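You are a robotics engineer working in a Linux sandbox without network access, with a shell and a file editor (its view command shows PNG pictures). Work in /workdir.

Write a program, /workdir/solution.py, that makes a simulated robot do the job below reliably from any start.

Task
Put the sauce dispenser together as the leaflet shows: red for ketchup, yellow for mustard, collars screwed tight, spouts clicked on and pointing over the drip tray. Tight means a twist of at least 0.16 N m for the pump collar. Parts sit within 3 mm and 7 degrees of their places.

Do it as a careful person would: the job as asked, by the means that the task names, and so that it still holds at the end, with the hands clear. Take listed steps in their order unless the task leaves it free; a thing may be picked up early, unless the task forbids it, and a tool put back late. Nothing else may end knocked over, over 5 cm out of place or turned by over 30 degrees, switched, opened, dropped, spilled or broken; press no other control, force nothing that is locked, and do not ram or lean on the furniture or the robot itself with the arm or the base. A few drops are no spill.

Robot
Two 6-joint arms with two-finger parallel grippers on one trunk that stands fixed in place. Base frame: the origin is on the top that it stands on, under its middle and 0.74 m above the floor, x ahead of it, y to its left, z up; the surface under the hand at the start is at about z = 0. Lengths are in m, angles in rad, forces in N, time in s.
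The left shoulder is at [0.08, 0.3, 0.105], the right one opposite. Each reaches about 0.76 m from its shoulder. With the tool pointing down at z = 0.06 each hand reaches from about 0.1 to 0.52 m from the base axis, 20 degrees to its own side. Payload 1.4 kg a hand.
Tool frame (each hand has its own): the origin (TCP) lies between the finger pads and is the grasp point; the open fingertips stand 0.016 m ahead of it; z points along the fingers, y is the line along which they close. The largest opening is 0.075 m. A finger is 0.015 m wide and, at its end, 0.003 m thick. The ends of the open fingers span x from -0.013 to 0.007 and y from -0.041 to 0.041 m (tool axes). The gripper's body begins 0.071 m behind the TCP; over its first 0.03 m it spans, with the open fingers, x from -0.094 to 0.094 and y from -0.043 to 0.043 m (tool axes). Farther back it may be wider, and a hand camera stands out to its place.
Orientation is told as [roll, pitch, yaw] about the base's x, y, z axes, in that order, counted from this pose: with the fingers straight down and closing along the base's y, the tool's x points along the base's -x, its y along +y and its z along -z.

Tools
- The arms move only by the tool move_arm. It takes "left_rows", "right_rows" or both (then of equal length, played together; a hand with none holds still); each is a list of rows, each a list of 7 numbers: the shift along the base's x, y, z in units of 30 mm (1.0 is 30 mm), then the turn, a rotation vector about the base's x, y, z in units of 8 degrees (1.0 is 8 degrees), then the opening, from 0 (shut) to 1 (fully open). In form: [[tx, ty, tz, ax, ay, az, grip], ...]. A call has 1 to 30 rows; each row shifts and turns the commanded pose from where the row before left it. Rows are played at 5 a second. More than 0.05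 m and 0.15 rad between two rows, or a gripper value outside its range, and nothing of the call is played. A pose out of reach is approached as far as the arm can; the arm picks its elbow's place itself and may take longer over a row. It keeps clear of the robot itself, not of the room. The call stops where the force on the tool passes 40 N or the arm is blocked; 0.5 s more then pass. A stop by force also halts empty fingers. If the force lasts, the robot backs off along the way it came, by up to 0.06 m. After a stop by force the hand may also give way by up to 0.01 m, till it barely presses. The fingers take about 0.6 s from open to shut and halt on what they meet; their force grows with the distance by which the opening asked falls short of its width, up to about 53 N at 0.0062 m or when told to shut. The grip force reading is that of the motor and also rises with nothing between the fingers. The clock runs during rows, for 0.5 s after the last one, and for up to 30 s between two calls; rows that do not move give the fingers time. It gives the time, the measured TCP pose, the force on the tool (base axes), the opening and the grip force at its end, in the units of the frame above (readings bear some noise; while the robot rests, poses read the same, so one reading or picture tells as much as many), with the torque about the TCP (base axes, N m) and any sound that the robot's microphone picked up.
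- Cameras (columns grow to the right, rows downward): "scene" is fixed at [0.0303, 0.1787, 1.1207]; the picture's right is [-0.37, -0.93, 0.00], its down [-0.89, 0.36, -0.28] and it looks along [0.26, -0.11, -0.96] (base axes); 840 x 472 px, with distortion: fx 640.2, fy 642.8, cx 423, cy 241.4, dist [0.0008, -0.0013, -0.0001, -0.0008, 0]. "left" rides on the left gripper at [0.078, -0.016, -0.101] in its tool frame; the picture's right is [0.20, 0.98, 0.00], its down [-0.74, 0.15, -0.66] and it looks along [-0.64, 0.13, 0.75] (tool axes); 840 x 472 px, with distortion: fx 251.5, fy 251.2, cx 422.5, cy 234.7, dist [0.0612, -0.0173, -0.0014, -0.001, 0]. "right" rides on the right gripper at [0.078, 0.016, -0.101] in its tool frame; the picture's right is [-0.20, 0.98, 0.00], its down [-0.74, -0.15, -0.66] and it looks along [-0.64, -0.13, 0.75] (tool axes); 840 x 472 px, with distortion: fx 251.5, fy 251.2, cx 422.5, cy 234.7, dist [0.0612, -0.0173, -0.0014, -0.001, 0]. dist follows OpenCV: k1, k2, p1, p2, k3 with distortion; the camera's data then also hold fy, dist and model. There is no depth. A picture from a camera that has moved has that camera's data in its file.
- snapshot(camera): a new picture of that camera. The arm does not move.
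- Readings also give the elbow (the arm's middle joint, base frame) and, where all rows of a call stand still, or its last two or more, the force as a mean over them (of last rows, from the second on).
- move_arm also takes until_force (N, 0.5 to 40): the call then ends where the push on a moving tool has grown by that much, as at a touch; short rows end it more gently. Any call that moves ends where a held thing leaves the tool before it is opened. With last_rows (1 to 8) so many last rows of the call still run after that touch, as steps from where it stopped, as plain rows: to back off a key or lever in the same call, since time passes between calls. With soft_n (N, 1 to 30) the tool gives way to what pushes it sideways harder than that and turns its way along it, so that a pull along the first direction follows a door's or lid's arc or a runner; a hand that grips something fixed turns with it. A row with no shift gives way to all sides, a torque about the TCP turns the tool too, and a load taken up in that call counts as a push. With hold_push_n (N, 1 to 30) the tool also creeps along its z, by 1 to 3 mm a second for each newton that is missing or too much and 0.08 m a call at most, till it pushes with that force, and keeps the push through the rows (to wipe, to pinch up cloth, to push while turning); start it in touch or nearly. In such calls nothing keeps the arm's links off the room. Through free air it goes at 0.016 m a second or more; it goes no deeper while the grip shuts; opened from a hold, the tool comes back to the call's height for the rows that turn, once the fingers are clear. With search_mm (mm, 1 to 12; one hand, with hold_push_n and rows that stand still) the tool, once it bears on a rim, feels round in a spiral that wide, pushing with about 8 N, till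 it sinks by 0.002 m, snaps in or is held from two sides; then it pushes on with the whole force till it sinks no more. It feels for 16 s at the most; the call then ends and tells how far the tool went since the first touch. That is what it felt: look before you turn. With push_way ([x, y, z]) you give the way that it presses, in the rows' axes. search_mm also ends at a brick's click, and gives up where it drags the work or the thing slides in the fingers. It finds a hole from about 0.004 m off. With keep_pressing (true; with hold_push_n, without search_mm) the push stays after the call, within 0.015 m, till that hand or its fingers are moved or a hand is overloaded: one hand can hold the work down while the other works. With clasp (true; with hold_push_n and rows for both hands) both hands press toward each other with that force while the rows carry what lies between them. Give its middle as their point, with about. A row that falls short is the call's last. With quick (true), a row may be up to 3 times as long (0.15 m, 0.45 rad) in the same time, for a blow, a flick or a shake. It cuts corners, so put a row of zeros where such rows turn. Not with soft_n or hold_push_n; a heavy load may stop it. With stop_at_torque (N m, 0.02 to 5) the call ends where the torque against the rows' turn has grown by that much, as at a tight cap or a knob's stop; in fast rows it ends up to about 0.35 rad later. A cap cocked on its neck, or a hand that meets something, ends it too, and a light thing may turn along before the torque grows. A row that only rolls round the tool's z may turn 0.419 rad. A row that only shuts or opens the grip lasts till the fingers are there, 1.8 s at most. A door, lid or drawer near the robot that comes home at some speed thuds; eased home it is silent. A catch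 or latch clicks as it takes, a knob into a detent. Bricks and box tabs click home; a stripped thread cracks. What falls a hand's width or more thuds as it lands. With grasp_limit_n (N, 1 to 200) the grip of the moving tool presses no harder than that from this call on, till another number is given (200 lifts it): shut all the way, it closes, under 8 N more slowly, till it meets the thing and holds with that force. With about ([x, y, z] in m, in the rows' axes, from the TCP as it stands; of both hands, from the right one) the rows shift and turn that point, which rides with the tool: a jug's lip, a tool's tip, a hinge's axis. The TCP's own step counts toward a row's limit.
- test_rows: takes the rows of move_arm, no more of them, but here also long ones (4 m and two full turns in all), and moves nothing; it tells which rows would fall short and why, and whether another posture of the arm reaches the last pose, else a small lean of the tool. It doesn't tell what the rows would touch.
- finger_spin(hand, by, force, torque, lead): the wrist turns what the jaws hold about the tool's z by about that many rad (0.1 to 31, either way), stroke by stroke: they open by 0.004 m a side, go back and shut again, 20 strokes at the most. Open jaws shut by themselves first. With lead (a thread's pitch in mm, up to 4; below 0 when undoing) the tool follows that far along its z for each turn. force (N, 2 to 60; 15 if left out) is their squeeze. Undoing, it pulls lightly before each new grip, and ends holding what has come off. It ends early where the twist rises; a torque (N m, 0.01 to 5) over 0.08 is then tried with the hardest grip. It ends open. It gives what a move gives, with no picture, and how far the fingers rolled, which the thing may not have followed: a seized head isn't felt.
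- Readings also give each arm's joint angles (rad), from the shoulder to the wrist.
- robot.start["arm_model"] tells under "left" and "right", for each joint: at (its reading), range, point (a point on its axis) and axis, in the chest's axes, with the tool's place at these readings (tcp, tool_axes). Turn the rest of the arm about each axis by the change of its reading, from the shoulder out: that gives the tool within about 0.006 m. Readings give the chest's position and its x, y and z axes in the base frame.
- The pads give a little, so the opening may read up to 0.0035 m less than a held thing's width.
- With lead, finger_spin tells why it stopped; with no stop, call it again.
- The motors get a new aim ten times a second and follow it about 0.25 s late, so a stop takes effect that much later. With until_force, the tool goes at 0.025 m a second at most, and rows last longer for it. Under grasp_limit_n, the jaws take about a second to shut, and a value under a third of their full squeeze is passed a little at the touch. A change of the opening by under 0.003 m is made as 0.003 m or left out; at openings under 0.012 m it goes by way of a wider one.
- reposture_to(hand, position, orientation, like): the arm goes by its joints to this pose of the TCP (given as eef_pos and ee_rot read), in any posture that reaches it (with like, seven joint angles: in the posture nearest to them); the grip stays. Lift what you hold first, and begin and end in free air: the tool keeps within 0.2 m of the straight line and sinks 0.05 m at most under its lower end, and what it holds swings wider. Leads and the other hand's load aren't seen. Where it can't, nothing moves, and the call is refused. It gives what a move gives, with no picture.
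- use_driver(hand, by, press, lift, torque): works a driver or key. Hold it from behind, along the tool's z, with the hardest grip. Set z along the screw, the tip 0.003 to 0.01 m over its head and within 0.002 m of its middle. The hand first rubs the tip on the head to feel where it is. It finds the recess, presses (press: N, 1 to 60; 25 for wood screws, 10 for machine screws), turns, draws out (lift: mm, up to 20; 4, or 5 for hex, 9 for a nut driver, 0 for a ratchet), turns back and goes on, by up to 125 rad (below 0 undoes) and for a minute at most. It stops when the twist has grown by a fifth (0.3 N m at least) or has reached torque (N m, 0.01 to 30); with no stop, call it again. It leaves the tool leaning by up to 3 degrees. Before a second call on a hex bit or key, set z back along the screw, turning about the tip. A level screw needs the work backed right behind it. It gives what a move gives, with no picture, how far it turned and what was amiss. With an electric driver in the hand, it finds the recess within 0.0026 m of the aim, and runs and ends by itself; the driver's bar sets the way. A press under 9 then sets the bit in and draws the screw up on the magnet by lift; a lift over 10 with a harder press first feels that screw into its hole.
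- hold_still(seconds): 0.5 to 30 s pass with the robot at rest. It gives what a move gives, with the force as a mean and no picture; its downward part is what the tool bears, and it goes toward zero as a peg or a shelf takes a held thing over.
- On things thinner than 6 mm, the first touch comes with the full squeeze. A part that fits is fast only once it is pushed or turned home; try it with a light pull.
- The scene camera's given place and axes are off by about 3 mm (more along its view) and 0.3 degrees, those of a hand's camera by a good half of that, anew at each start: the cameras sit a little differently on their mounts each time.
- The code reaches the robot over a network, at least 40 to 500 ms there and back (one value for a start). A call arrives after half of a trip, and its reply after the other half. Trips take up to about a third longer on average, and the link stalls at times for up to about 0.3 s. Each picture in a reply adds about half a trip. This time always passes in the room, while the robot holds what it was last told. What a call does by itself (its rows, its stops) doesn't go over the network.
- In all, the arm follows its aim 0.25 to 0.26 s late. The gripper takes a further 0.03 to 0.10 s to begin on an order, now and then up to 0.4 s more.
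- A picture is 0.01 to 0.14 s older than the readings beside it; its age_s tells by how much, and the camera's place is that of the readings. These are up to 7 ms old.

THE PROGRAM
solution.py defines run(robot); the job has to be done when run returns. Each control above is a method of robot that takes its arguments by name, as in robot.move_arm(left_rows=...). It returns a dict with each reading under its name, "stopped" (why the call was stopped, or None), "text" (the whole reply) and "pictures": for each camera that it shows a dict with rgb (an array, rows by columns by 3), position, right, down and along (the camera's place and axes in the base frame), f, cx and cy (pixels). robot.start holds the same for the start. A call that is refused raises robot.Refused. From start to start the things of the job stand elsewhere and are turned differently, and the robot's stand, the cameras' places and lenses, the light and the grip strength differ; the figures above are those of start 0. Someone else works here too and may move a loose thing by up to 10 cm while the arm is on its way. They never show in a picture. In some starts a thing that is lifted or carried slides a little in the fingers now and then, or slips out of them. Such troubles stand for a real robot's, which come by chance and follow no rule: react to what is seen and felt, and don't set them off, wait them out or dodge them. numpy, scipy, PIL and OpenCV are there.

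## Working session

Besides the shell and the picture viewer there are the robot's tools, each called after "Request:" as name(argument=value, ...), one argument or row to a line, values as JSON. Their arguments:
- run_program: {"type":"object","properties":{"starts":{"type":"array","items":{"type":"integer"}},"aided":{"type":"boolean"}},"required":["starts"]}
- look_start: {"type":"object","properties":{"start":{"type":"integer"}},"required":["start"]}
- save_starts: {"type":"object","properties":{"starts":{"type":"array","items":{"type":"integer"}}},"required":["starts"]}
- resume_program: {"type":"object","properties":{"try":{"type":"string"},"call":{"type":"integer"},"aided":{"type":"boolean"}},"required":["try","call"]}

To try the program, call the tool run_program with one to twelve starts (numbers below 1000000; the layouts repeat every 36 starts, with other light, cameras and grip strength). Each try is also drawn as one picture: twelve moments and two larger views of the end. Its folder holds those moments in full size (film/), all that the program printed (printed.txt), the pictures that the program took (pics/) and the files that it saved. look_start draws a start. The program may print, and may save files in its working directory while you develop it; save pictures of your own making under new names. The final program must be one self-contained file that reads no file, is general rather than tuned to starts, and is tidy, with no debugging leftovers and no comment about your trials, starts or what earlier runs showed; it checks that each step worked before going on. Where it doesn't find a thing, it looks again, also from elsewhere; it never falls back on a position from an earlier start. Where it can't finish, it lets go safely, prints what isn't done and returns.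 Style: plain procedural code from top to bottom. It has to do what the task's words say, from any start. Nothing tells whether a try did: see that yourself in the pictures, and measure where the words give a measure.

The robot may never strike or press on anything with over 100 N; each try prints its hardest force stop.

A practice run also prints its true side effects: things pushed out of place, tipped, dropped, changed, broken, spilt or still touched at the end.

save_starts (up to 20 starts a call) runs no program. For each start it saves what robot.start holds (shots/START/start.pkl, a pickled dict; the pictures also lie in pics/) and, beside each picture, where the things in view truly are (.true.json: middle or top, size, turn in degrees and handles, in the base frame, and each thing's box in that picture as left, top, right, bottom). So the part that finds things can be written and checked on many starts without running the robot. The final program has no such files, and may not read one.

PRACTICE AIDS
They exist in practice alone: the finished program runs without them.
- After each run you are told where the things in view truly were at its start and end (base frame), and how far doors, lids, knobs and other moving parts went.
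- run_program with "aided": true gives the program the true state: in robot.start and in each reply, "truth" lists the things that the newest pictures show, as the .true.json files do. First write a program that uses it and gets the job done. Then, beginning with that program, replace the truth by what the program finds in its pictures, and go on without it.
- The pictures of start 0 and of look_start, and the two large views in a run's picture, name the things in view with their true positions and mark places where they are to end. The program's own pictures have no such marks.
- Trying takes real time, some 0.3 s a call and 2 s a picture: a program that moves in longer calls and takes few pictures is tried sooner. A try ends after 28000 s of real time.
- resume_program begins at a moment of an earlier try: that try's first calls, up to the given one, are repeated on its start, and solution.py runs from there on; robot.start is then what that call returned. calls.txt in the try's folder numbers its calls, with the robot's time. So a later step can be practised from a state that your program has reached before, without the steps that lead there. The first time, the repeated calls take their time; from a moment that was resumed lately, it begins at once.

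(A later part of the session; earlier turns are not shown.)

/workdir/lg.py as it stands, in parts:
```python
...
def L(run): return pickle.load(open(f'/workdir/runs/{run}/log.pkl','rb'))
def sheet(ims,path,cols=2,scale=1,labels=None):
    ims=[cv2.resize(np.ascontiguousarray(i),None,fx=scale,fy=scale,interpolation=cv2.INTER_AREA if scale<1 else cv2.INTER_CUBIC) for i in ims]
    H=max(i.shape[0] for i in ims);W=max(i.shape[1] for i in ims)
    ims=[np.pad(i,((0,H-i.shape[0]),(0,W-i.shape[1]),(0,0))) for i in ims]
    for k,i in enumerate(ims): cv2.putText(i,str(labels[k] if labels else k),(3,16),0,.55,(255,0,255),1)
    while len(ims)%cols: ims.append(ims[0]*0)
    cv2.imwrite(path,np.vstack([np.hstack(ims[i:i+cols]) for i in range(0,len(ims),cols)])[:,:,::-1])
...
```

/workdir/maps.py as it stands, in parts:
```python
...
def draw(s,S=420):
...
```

View /workdir/start0/pics/000_scene.png

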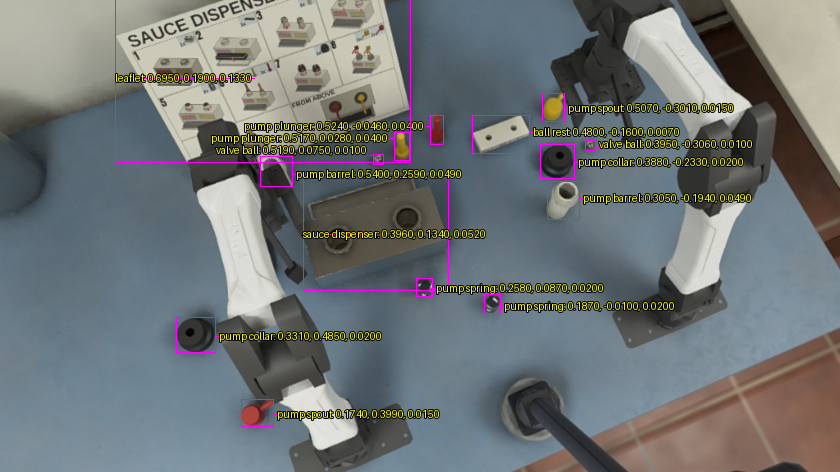

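```bash
cd /workdir; cat exp.py; cat lg.py; cat mont.py; cat maps.py; cat calib.py; cat shots/0/pics/000_scene.true.json | head -c 3000; ls runs/006_start4; ls runs/006_start4/pics | head
```

```text
import sys
def run(robot):
    sys.stdout=open('dbg.txt','w')
    init(robot)
    for h in SIDE:
        jgo(h,base_of(h)+[.25,0,.2],tool(0,.4))
    bR=base_of('right'); bL=base_of('left')
    jgo('right',bR+rz(1.45)@[.30,0,.17],tool(1.45,.7))
    for rl in (0,1.57,-1.57,.8):
        jgo('left',bL+rz(-.9)@[.2,0,.17],tool(-.9,.2)@rz(rl)); snap('right','side'); snap('scene','sc')
    jgo('right',bR+[.25,0,.2],tool(0,.4))
    jgo('left',bL+rz(-.1)@[.12,0,.13],tool(-.1,.3))
    for g in (1,.75,.5,.25,0):
        S.grip['left']=S.grip['right']=g; call('move_arm',left_rows=[[0]*6+[g]]*5,right_rows=[[0]*6+[g]]*5); snap('left',f'g{g}'); snap('right',f'g{g}')
    S.grip['left']=S.grip['right']=1
    for h,pts in (('left',[(.39,.09,.17,.3,0),(.39,.09,.15,.6,0),(.40,.11,.16,.3,1.2),(.40,.08,.15,.4,-1.2),(.33,.06,.14,.1,0),(.3,.08,.14,.1,-.9),(.43,.23,.15,.3,0),(.32,.42,.09,.2,0),(.33,.42,.08,.5,0),(.47,.42,.1,.3,0),(.28,.24,.09,.4,0),(.28,.24,.08,.2,1.2),(.56,.33,.12,.5,0)]),('right',[(.38,-.03,.17,.3,0),(.38,-.03,.15,.6,0),(.38,-.03,.15,.3,-1),(.3,-.02,.14,.1,0),(.3,-.16,.13,.5,0),(.45,-.14,.12,.5,0),(.34,-.3,.08,.5,0),(.38,-.23,.07,.3,0),(.2,0,.07,.4,0),(.55,-.05,.13,.8,0)])):
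        b=base_of(h)
        for x,y,z,t,rl in pts:
            az=np.arctan2(y-b[1],x-b[0]); R=tool(az,t)@rz(rl)
            if margin(ik(h,np.array([x,y,z]),R))<.02: print('skip',x,y,z); continue
            p,Rc=S.cmd[h]; a0=np.arctan2(p[1]-b[1],p[0]-b[0])
            jgo(h,b+rz(a0)@[min(.42,np.hypot(*(p-b)[:2])),0,.21],tool(a0,.5))
            jgo(h,b+rz(az)@[min(.42,np.hypot(x-b[0],y-b[1])),0,.21],tool(az,.5))
            jgo(h,[x,y,z],R); snap(h,'close')
        jgo(h,b+rz(az)@[.4,0,.22],tool(az,.5));jgo(h,b+[.2,0,.2],tool(0,.4))
    save()
import pickle,sys,cv2,numpy as np
def L(run): return pickle.load(open(f'/workdir/runs/{run}/log.pkl','rb'))
def sheet(ims,path,cols=2,scale=1,labels=None):
    ims=[cv2.resize(np.ascontiguousarray(i),None,fx=scale,fy=scale,interpolation=cv2.INTER_AREA if scale<1 else cv2.INTER_CUBIC) for i in ims]
    H=max(i.shape[0] for i in ims);W=max(i.shape[1] for i in ims)
    ims=[np.pad(i,((0,H-i.shape[0]),(0,W-i.shape[1]),(0,0))) for i in ims]
    for k,i in enumerate(ims): cv2.putText(i,str(labels[k] if labels else k),(3,16),0,.55,(255,0,255),1)
    while len(ims)%cols: ims.append(ims[0]*0)
    cv2.imwrite(path,np.vstack([np.hstack(ims[i:i+cols]) for i in range(0,len(ims),cols)])[:,:,::-1])
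if __name__=='__main__':
    l=L(sys.argv[1]); ks=[int(x) for x in sys.argv[4:]] or range(len(l))
    sheet([l[k]['pic']['rgb'] for k in ks],'/workdir/v/a.png',int(sys.argv[2]),float(sys.argv[3]),[f"{k} {l[k]['tag']}" for k in ks])
import pickle,sys,cv2,numpy as np
def load(s): return pickle.load(open(f'/workdir/shots/{s}/start.pkl','rb'))
if __name__=='__main__':
    cam=sys.argv[1]; ss=[int(x) for x in sys.argv[3:]]
    ims=[]
    for s in ss:
        im=load(s)['pictures'][cam]['rgb'][:,:,::-1].copy()
        cv2.putText(im,str(s),(5,25),0,0.9,(0,0,255),2); ims.append(im)
    while len(ims)%2: ims.append(ims[0]*0)
    cv2.imwrite(sys.argv[2],np.vstack([np.hstack(ims[i:i+2]) for i in range(0,len(ims),2)]))
import json,numpy as np,cv2
def draw(s,S=420):
    im=np.full((int(1.15*S),int(1.5*S),3),255,np.uint8)
    f=lambda x,y:(int((0.85-y)*S),int((0.95-x)*S))
    for y in (.3,-.3):
        cv2.circle(im,f(.06,y),int(.045*S),(0,0,0),-1)
        for r in (.15,.5,.6): cv2.circle(im,f(.06,y),int(r*S),(220,220,220),1)
    cv2.circle(im,f(0,0),int(.05*S),(90,0,0),-1)
    seen={}
    for c in ('scene','left','right'):
        for x in json.load(open(f'shots/{s}/pics/000_{c}.true.json'))['things']:
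            seen[(x['name'],tuple(x['centre']))]=x
    col={'sauce dispenser':(100,100,100),'drip tray':(0,0,0),'pump barrel':(200,150,0),'valve ball':(0,160,0),'pump spring':(200,0,200),'pump plunger':(0,0,255),'pump collar':(0,0,0),'pump spout':(0,140,255),'ball rest':(150,150,150)}
    for x in seen.values():
        a=np.radians(x['yaw']);u=np.array([np.cos(a),np.sin(a)]);v=np.array([-u[1],u[0]]);c=np.array(x['centre'][:2]);sx,sy,_=x['size']
        k=col.get(x['name'],(180,180,255))
        if abs(sx-sy)<.01: cv2.circle(im,f(*c),int(sx/2*S),k,-1)
        else:
            cv2.polylines(im,[np.array([f(*(c+i*sx/2*u+j*sy/2*v)) for i,j in((1,1),(1,-1),(-1,-1),(-1,1))])],True,k,2)
            cv2.line(im,f(*c),f(*(c-v*sy/2)),k,1)
    cv2.putText(im,str(s),(5,25),0,0.9,(0,0,255),2); cv2.rectangle(im,(0,0),(im.shape[1]-1,im.shape[0]-1),(0,0,0))
    return im
for k in range(3):
    ims=[draw(s,300) for s in range(k*12,k*12+12)]
    cv2.imwrite(f'v/m{k}.png',np.vstack([np.hstack(ims[i:i+4]) for i in range(0,12,4)]))
import sys,json,pickle
exec(open('old/kin.py').read());exec(open('old/vis0.py').read())
from lg import *
np.set_printoptions(precision=4,suppress=True,linewidth=170)
DIM=dict(b_r=.018,b_fr=.023,b_f0=.078,b_f1=.082,b_tr=.018,b_in=.0145,b_h=.097,p_r=.013,p_h=.012,p_rr=.007,p_H=.08,c_r=.029,c_h=.022,c_h2=.026,c_r2=.024,c_H=.04,c_in=.008,s_r=.017,s_h=.03,s_tr=.005,s_tz=.02,s_l=.07,s_e=.083,s_ez=.008,
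 d_x=.115,d_y0=-.0285,d_y1=.0815,d_h=.09,n_x=.057,n_y=.027,n_r=.025,n_in=.0195,n_h=.104,h_x=.098,h_y=-.0815,h_h=.014,t_x=.094,t_y=.024,t_h=.022,r_x=.05,r_y=.02,r_h=.014,l_x0=.012,l_x1=.102,l_z0=.05,l_z1=.08)
def models(d):
    class D: pass
    D.__dict__ if 0 else None
    for k,x in d.items(): setattr(D,k,x)
    o=.035
    lab=[]
    for sg in(-1,1):
        P=[[sg*D.l_x0,D.d_y0-.0004,D.l_z0],[sg*D.l_x1,D.d_y0-.0004,D.l_z0],[sg*D.l_x1,D.d_y0-.0004,D.l_z1],[sg*D.l_x0,D.d_y0-.0004,D.l_z1]]
        lab+=[line(P[i],P[(i+1)%4]) for i in range(4)]
    return {'pump barrel':[cyl(D.b_r,0,D.b_f0),cyl(D.b_fr,D.b_f0,D.b_f1),cyl(D.b_tr,D.b_f1,D.b_h),ring(D.b_in,D.b_h)],
    'pump plunger':[cyl(D.p_r,0,D.p_h),cyl(D.p_rr,D.p_h,D.p_H)],
    'pump collar':[cyl(D.c_r,0,D.c_h),cyl(D.c_r2,D.c_h2,D.c_H),ring(D.c_in,D.c_H),cyl(D.c_r,D.c_h,D.c_h2,r1=D.c_r2)],
    'pump spout':[cyl(D.s_r,0,D.s_h,0,o),rod(D.s_tr,[0,o,D.s_tz],[0,o-D.s_l,D.s_tz]),rod(D.s_tr,[0,o-D.s_l,D.s_tz],[0,o-D.s_e,D.s_ez])],
    'valve ball':[sphere(.0095,.0095)],
    'ball rest':[box([-D.r_x,-D.r_y,0],[D.r_x,D.r_y,D.r_h])],
    'drip tray':[box([-D.t_x,-D.t_y,0],[D.t_x,D.t_y,D.t_h])],
    'sauce dispenser':[box([-D.d_x,D.d_y0,0],[D.d_x,D.d_y1,D.d_h])]+[f for k in(-1,1) for f in(cyl(D.n_r,D.d_h,D.n_h,k*D.n_x,D.n_y),ring(D.n_in,D.n_h,k*D.n_x,D.n_y))]+[box([-D.h_x,D.h_y,0],[D.h_x,D.d_y0,D.h_h])]+lab}
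def things(s):
    return [(t['name'],T_of([*t['centre'][:2],t['foot_top_z'][0]],rz(np.radians(t['yaw'])))) for t in json.load(open(f'shots/{s%36}/pics/000_scene.true.json'))['things']]
def gripmask(v,h):
    m=np.zeros((472,840),np.uint8)
    P=np.array([(355,178),(195,298),(230,420),(280,472),(590,472),(630,385),(560,270),(492,202),(470,335),(425,335),(425,362),(330,355)])
    if h=='right': P=P*[-1,1]+[848,4]
    if h!='scene': cv2.fillPoly(m,[P],1); m=cv2.dilate(m,np.ones((11,11)))
    return m
def samples(v,Tc,th,M,mask):
    out=[]
    for k,(n,T) in enumerate(th):
        if n not in M: continue
        eye=apply(inv(T),Tc[:3,3]);X,D,ids=edges(M[n],eye);ok=~hidden(M[n],X,eye);W=apply(T,X)
        for j,(n2,T2) in enumerate(th):
            if j!=k and n2 in M: ok&=~hidden(M[n2],apply(inv(T2),W),apply(inv(T2),Tc[:3,3]))
        A=inv(Tc)@T;C=apply(A,X);uv=pixels(v,C);t=pixels(v,apply(A,X+D*1e-4))-uv;t/=np.linalg.norm(t,axis=1)[:,None]+1e-12
        ok&=(C[:,2]>.03)&(uv>5).all(1)&(uv<[835,467]).all(1)&((C[:,0]**2+C[:,1]**2)<3.5*C[:,2]**2)
        ok[ok]=mask[uv[ok,1].astype(int),uv[ok,0].astype(int)]==0
        if ok.any(): out.append((k,ok,X[ok],uv[ok],t[ok][:,::-1]*[1,-1]))
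    return out
def bump(T,x,piv=np.zeros(3)):
    R=rotv(x[3:]);return T@T_of(x[:3]+piv-R@piv,R)
def fitcam(v,Tc,th,M,mask,reaches=(14,10,7,5,3,2,2)):
    for reach in reaches:
        S=samples(v,Tc,th,M,mask)
        if not S: return Tc,0
        W=np.vstack([apply(th[s[0]][1],s[2]) for s in S]);uv=np.vstack([s[3] for s in S]);nr=np.vstack([s[4] for s in S])
        off,st=search(v,uv,nr,reach);w0=np.minimum(st/8,1)**2
        J=np.stack([((pixels(v,apply(inv(bump(Tc,e*1e-5)),W))-uv)*nr).sum(1)/1e-5 for e in np.eye(6)],1);x=np.zeros(6)
        for it in range(6):
            w=w0/(1+((off-J@x)/(reach*.3))**2);x=np.linalg.solve(J.T@(J*w[:,None])+np.eye(6)*1e2,J.T@(w*off))
        Tc=bump(Tc,x)
    return Tc,float(((abs(off)<.8)*(st>4)).mean())
def coarse(v,th,M,mask):
    g=np.sqrt(sum(cv2.Sobel(v['img'],-1,*k)**2 for k in((1,0),(0,1))).sum(2));g=cv2.GaussianBlur(np.minimum(g,60),(0,0),2.5)
    S=samples(v,v['T'],th,M,mask)
    if not S: return [v['T']]
    W=np.vstack([apply(th[s[0]][1],s[2]) for s in S])[::2];res=[]
    piv=np.array([0,-.02,.125])
    for a in np.arange(-6,6.1,1.2):
     for b in np.arange(-6,6.1,1.2):
      for c in np.arange(-6,6.1,2):
        T=bump(v['T'],np.r_[0,0,0,np.radians([a,b,c])],piv);uv=np.clip(pixels(v,apply(inv(T),W)),0,[839,471]).astype(int)
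        res.append((g[uv[:,1],uv[:,0]].mean(),T))
    return [T for _,T in sorted(res,key=lambda x:-x[0])[:4]]
def draw(v,Tc,th,M,mask,sc=1):
    im=cv2.resize(v['rgb'],None,fx=sc,fy=sc,interpolation=cv2.INTER_CUBIC)
    for s in samples(v,Tc,th,M,mask):
        for u in s[3]: cv2.circle(im,tuple(np.round((u+.5)*sc-.5).astype(int)),0 if sc<3 else 1,(0,255,0),-1)
    return im
if __name__=='__main__':
    M=models(DIM);res={}
    for run,s in (('005_start4',4),('005_start40',4),('005_start21',21)):
        l=L(run);th=things(s);ims=[]
        for k,e in enumerate(l):
            v=view_of(e['pic']);mask=gripmask(v,e['cam'])
            Tc,q=max((fitcam(v,T,th,M,mask) for T in coarse(v,th,M,mask)),key=lambda x:x[1]);res[run,k]=(Tc,q)
            if k in(2,4,19,21) : ims.append(draw(v,Tc,th,M,mask))
        print(run,np.round([res[run,k][1] for k in range(len(l))],2))
        if run=='005_start4': sheet(ims,'v/a.png')
    pickle.dump(res,open('cal1.pkl','wb'))
{"time_s": 0.0, "things": [{"name": "sauce dispenser", "centre": [0.396, 0.134, 0.052], "size": [0.23, 0.163, 0.104], "yaw": 85.0, "tilt": 0, "foot_top_z": [0.0, 0.104], "box": [303, 173, 448, 290]}, {"name": "drip tray", "centre": [0.473, 0.344, 0.011], "size": [0.188, 0.048, 0.022], "yaw": -3.0, "tilt": 0, "foot_top_z": [0.0, 0.022]}, {"name": "pump barrel", "centre": [0.54, 0.259, 0.049], "size": [0.046, 0.046, 0.097], "yaw": -147.0, "tilt": 0, "foot_top_z": [0.0, 0.097], "box": [260, 156, 292, 186]}, {"name": "valve ball", "centre": [0.519, 0.075, 0.01], "size": [0.019, 0.019, 0.019], "yaw": -111.0, "tilt": 0, "foot_top_z": [0.0, 0.019], "box": [373, 154, 383, 164]}, {"name": "pump spring", "centre": [0.258, 0.087, 0.02], "size": [0.026, 0.026, 0.04], "yaw": -92.0, "tilt": 0, "foot_top_z": [0.0, 0.04], "box": [416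, 278, 432, 296]}, {"name": "pump plunger", "centre": [0.524, -0.046, 0.04], "size": [0.026, 0.026, 0.08], "yaw": 95.0, "tilt": 0, "foot_top_z": [0.0, 0.08], "box": [430, 115, 443, 144]}, {"name": "pump barrel", "centre": [0.305, -0.194, 0.049], "size": [0.046, 0.046, 0.097], "yaw": 51.0, "tilt": 0, "foot_top_z": [0.0, 0.097], "box": [547, 181, 579, 219]}, {"name": "valve ball", "centre": [0.395, -0.306, 0.01], "size": [0.019, 0.019, 0.019], "yaw": -9.0, "tilt": 0, "foot_top_z": [0.0, 0.019], "box": [585, 140, 595, 150]}, {"name": "pump spring", "centre": [0.187, -0.01, 0.02], "size": [0.026, 0.026, 0.04], "yaw": 145.0, "tilt": 0, "foot_top_z": [0.0, 0.04], "box": [484, 294, 500, 313]}, {"name": "pump plunger", "centre": [0.517, 0.028, 0.04], "size": [0.026, 0.026, 0.08], "yaw": 177.0, "tilt": 0, "foot_top_z": [0.0, 0.08], "box": [394, 132, 409, 160]}, {"name": "pump collar", "centre": [0.331, 0.485, 0.02], "size": [0.058, 0.058, 0.04], "yaw": -11.0, "tilt": 0, "foot_top_z": [0.0, 0.04], "box": [176, 317, 215, 352]}, {"name": "pump spout", "centre": [0.174, 0.399, 0.015], "size": [0.034, 0.104, 0.03], "yaw": 13.0, "tilt": 0, "foot_top_z": [0.0, 0.03], "box": [241, 399, 273, 426]}, {"name": "pump collar", "centre": [0.388, -0.233, 0.02], "size": [0.058, 0.058, 0.04], "yaw": -86.0, "tilt": 0, "foot_top_z": [0.0, 0.04], "box": [540, 144, 574, 178]}, {"name": "pump spout", "centre": [0.507, -0.301, 0.015], "size": [0.034, 0.104, 0.03], "yaw": 32.0, "tilt": 0, "foot_top_z": [0.0, 0.03], "box": [542, 93, 564, 121]}, {"name": "ball rest", "centre": [0.48, -0.16, 0.007], "size": [0.1, 0.04, 0.014], "yaw": -90.0, "tilt": 0, "foot_top_z": [0.0, 0.014], "box": [472, 115, 529, 153]}, {"name": "leaflet", "centre": [0.695, 0.19, 0.133], "size": [0.42, 0.193, 0.265], "yaw": -91.0, "tilt":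 0, "foot_top_z": [0.0, 0.265], "box": [115, -2, 410, 162]}]}calls.txt
dbg.txt
film
film.png
log.pkl
pics
printed.txt
solution.py
000_left.json
000_left.png
000_right.json
000_right.png
000_scene.json
000_scene.png
006_right.json
006_right.png
007_scene.json
007_scene.png
```

```bash
cd /workdir; python -c "
from lg import *
l=L('006_start4'); print(len(l), l[0].keys()); print([(k,e['cam'],e['tag']) for k,e in enumerate(l)])
sheet([l[k]['pic']['rgb'] for k in (18,19,22,24,25,28,33,36)],'v/a.png',2,1.0)
"; python maps.py
```

```text
41 dict_keys(['tag', 'cam', 'pic', 'truth', 'r', 'cmd'])
[(0, 'right', 'side'), (1, 'scene', 'sc'), (2, 'right', 'side'), (3, 'scene', 'sc'), (4, 'right', 'side'), (5, 'scene', 'sc'), (6, 'right', 'side'), (7, 'scene', 'sc'), (8, 'left', 'g1'), (9, 'right', 'g1'), (10, 'left', 'g0.75'), (11, 'right', 'g0.75'), (12, 'left', 'g0.5'), (13, 'right', 'g0.5'), (14, 'left', 'g0.25'), (15, 'right', 'g0.25'), (16, 'left', 'g0'), (17, 'right', 'g0'), (18, 'left', 'close'), (19, 'left', 'close'), (20, 'left', 'close'), (21, 'left', 'close'), (22, 'left', 'close'), (23, 'left', 'close'), (24, 'left', 'close'), (25, 'left', 'close'), (26, 'left', 'close'), (27, 'left', 'close'), (28, 'left', 'close'), (29, 'left', 'close'), (30, 'left', 'close'), (31, 'right', 'close'), (32, 'right', 'close'), (33, 'right', 'close'), (34, 'right', 'close'), (35, 'right', 'close'), (36, 'right', 'close'), (37, 'right', 'close'), (38, 'right', 'close'), (39, 'right', 'close'), (40, 'right', 'close')]
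```

View /workdir/v/a.png

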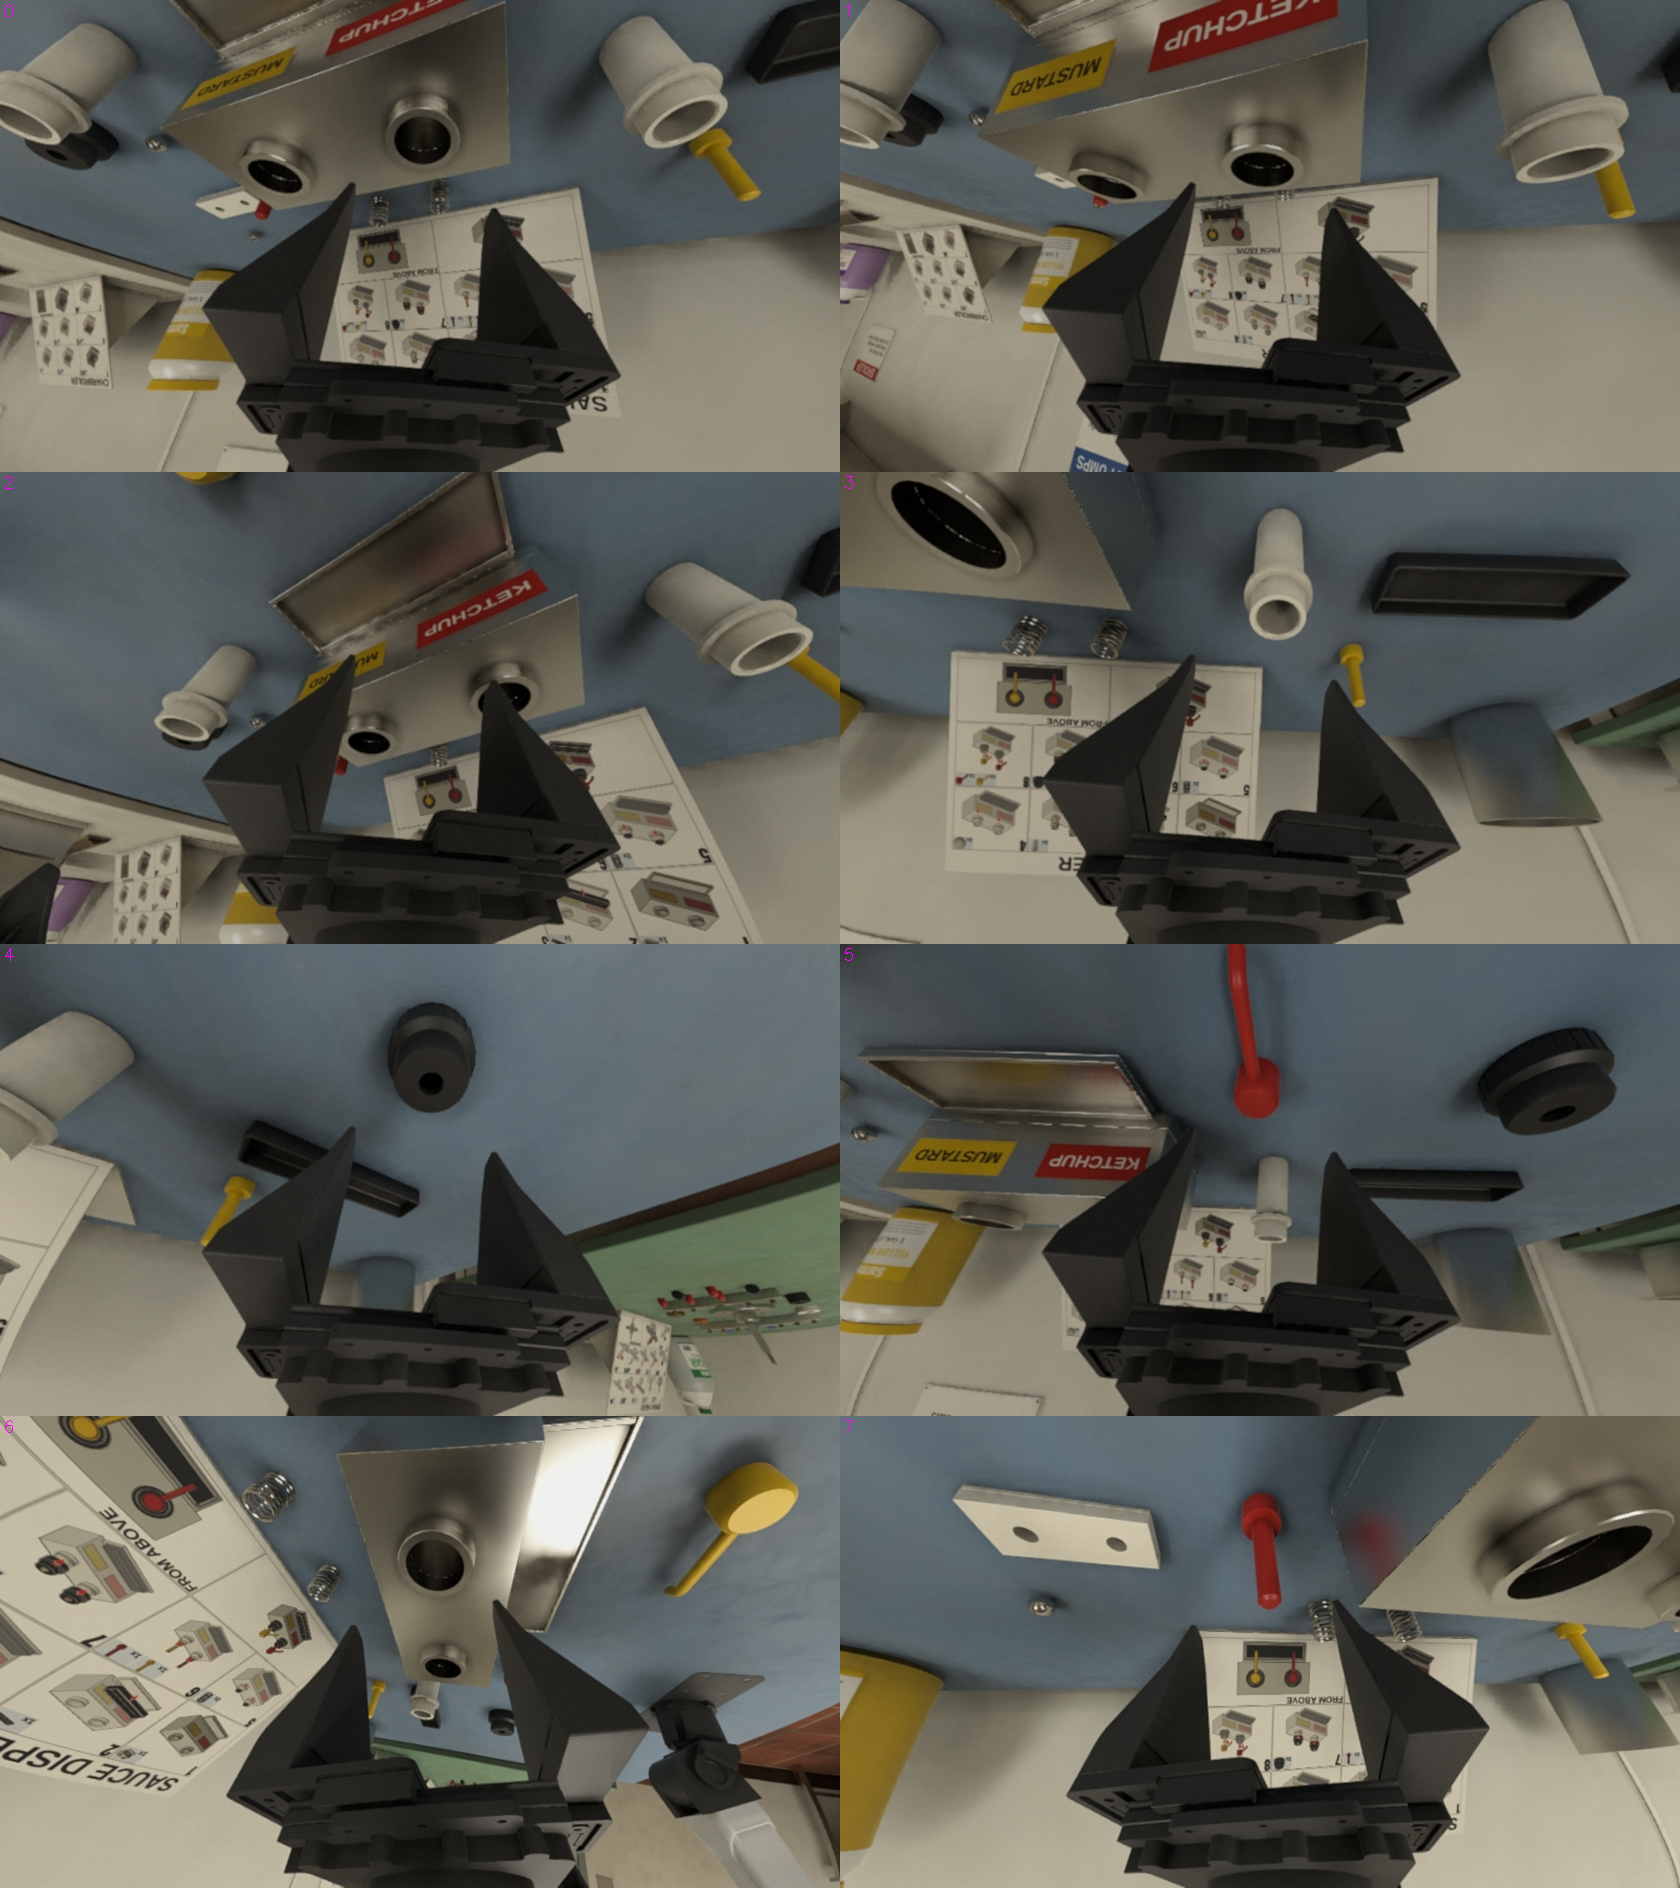

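```bash
cd /workdir; cat old/mot0.py; head -5 runs/006_start4/calls.txt | cut -c1-300; cat runs/006_start4/pics/006_right.json; python -c "
import cv2,numpy as np
cv2.imwrite('v/a.png',np.vstack([cv2.imread(f'v/m{k}.png') for k in range(3)])[:, :])
im=cv2.imread('v/a.png'); print(im.shape)
import maps
ims=[maps.draw(s,215) for s in range(36)]
cv2.imwrite('v/a.png',np.vstack([np.hstack(ims[i:i+6]) for i in range(0,36,6)]))
"
```

```text
import pickle,time
class S: pass
def init(robot):
    S.robot=robot; S.r=robot.start; S.log=[]; S.cmd={h:pose_of(S.r,h) for h in SIDE}; S.grip={h:1.0 for h in SIDE}; S.cams=[]
def note(r):
    std=('time','left_','right_','chest','left joints','right joints','truth')
    return ' | '.join(l for l in r['text'].split('\n') if not l.startswith(std))
def call(name,**kw):
    r=getattr(S.robot,name)(**kw); S.r=r
    if note(r) or r['stopped']: print('   NOTE',name,r['stopped'],note(r)[:600])
    return r
def rows_between(poses,start,grip):
    rows=[];p0,R0=start
    for p,R in poses:
        rows.append([float(x) for x in (*((p-p0)/.03),*(Rot.from_matrix(R@R0.T).as_rotvec()/np.radians(8)),grip)]);p0,R0=p,R
    return rows
def play(h,poses,**kw):
    rows=rows_between(poses,S.cmd[h],S.grip[h])
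    for i in range(0,len(rows),30): r=call('move_arm',**{h+'_rows':rows[i:i+30]},**kw)
    S.cmd[h]=poses[-1]
    return r
def jgo(h,p,R,ds=.04,da=.13):
    p=np.array(p,float)
    q0=ik(h,*S.cmd[h]);q1=ik(h,p,R)
    assert margin(q1)>0,(p,q1)
    n=1
    while True:
        ps=[fk(h,q0+(q1-q0)*k/n) for k in range(n+1)]
        if all(np.linalg.norm(a[0]-b[0])<ds and Rot.from_matrix(a[1]@b[1].T).magnitude()<da for a,b in zip(ps,ps[1:])): break
        n+=1
    return play(h,ps[1:]+ps[-1:])
def lgo(h,p,R=None,ds=.03,da=.1,**kw):
    p0,R0=S.cmd[h]; p=np.array(p,float); R=R0 if R is None else R
    v=Rot.from_matrix(R@R0.T).as_rotvec()
    n=int(max(1,np.ceil(np.linalg.norm(p-p0)/ds),np.ceil(np.linalg.norm(v)/da)))
    return play(h,[(p0+(p-p0)*k/n,Rot.from_rotvec(v*k/n).as_matrix()@R0) for k in range(1,n+1)],**kw)
def err(h):
    p,R=pose_of(S.r,h);pc,Rc=S.cmd[h]
    return np.round((p-pc)*1000,1),np.round(np.degrees(Rot.from_matrix(R@Rc.T).as_rotvec()),1)
def snap(c,tag=''):
    r=S.robot.snapshot(camera=c)
    S.log.append(dict(tag=tag,cam=c,pic=r['pictures'][c],truth=r.get('truth'),r={k:v for k,v in S.r.items() if k not in('pictures','truth','text')},cmd=dict(S.cmd)))
    return r
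def save(): pickle.dump(S.log,open('log.pkl','wb'))
1 1.6 s move_arm
2 3.1 s move_arm
3 6.3 s move_arm
4 8.7 s move_arm
5 8.7 s snapshot
{"position": [0.0641, -0.1242, 0.1996], "right": [-0.9482, 0.2852, 0.1399], "down": [0.1868, 0.1442, 0.9717], "along": [0.2571, 0.9476, -0.19], "f": 251.5, "cx": 422.5, "cy": 234.7, "fy": 251.2, "dist": [0.0612, -0.0173, -0.0014, -0.001, 0], "model": "radial", "age_s": 0.102}(3105, 1800, 3)
```

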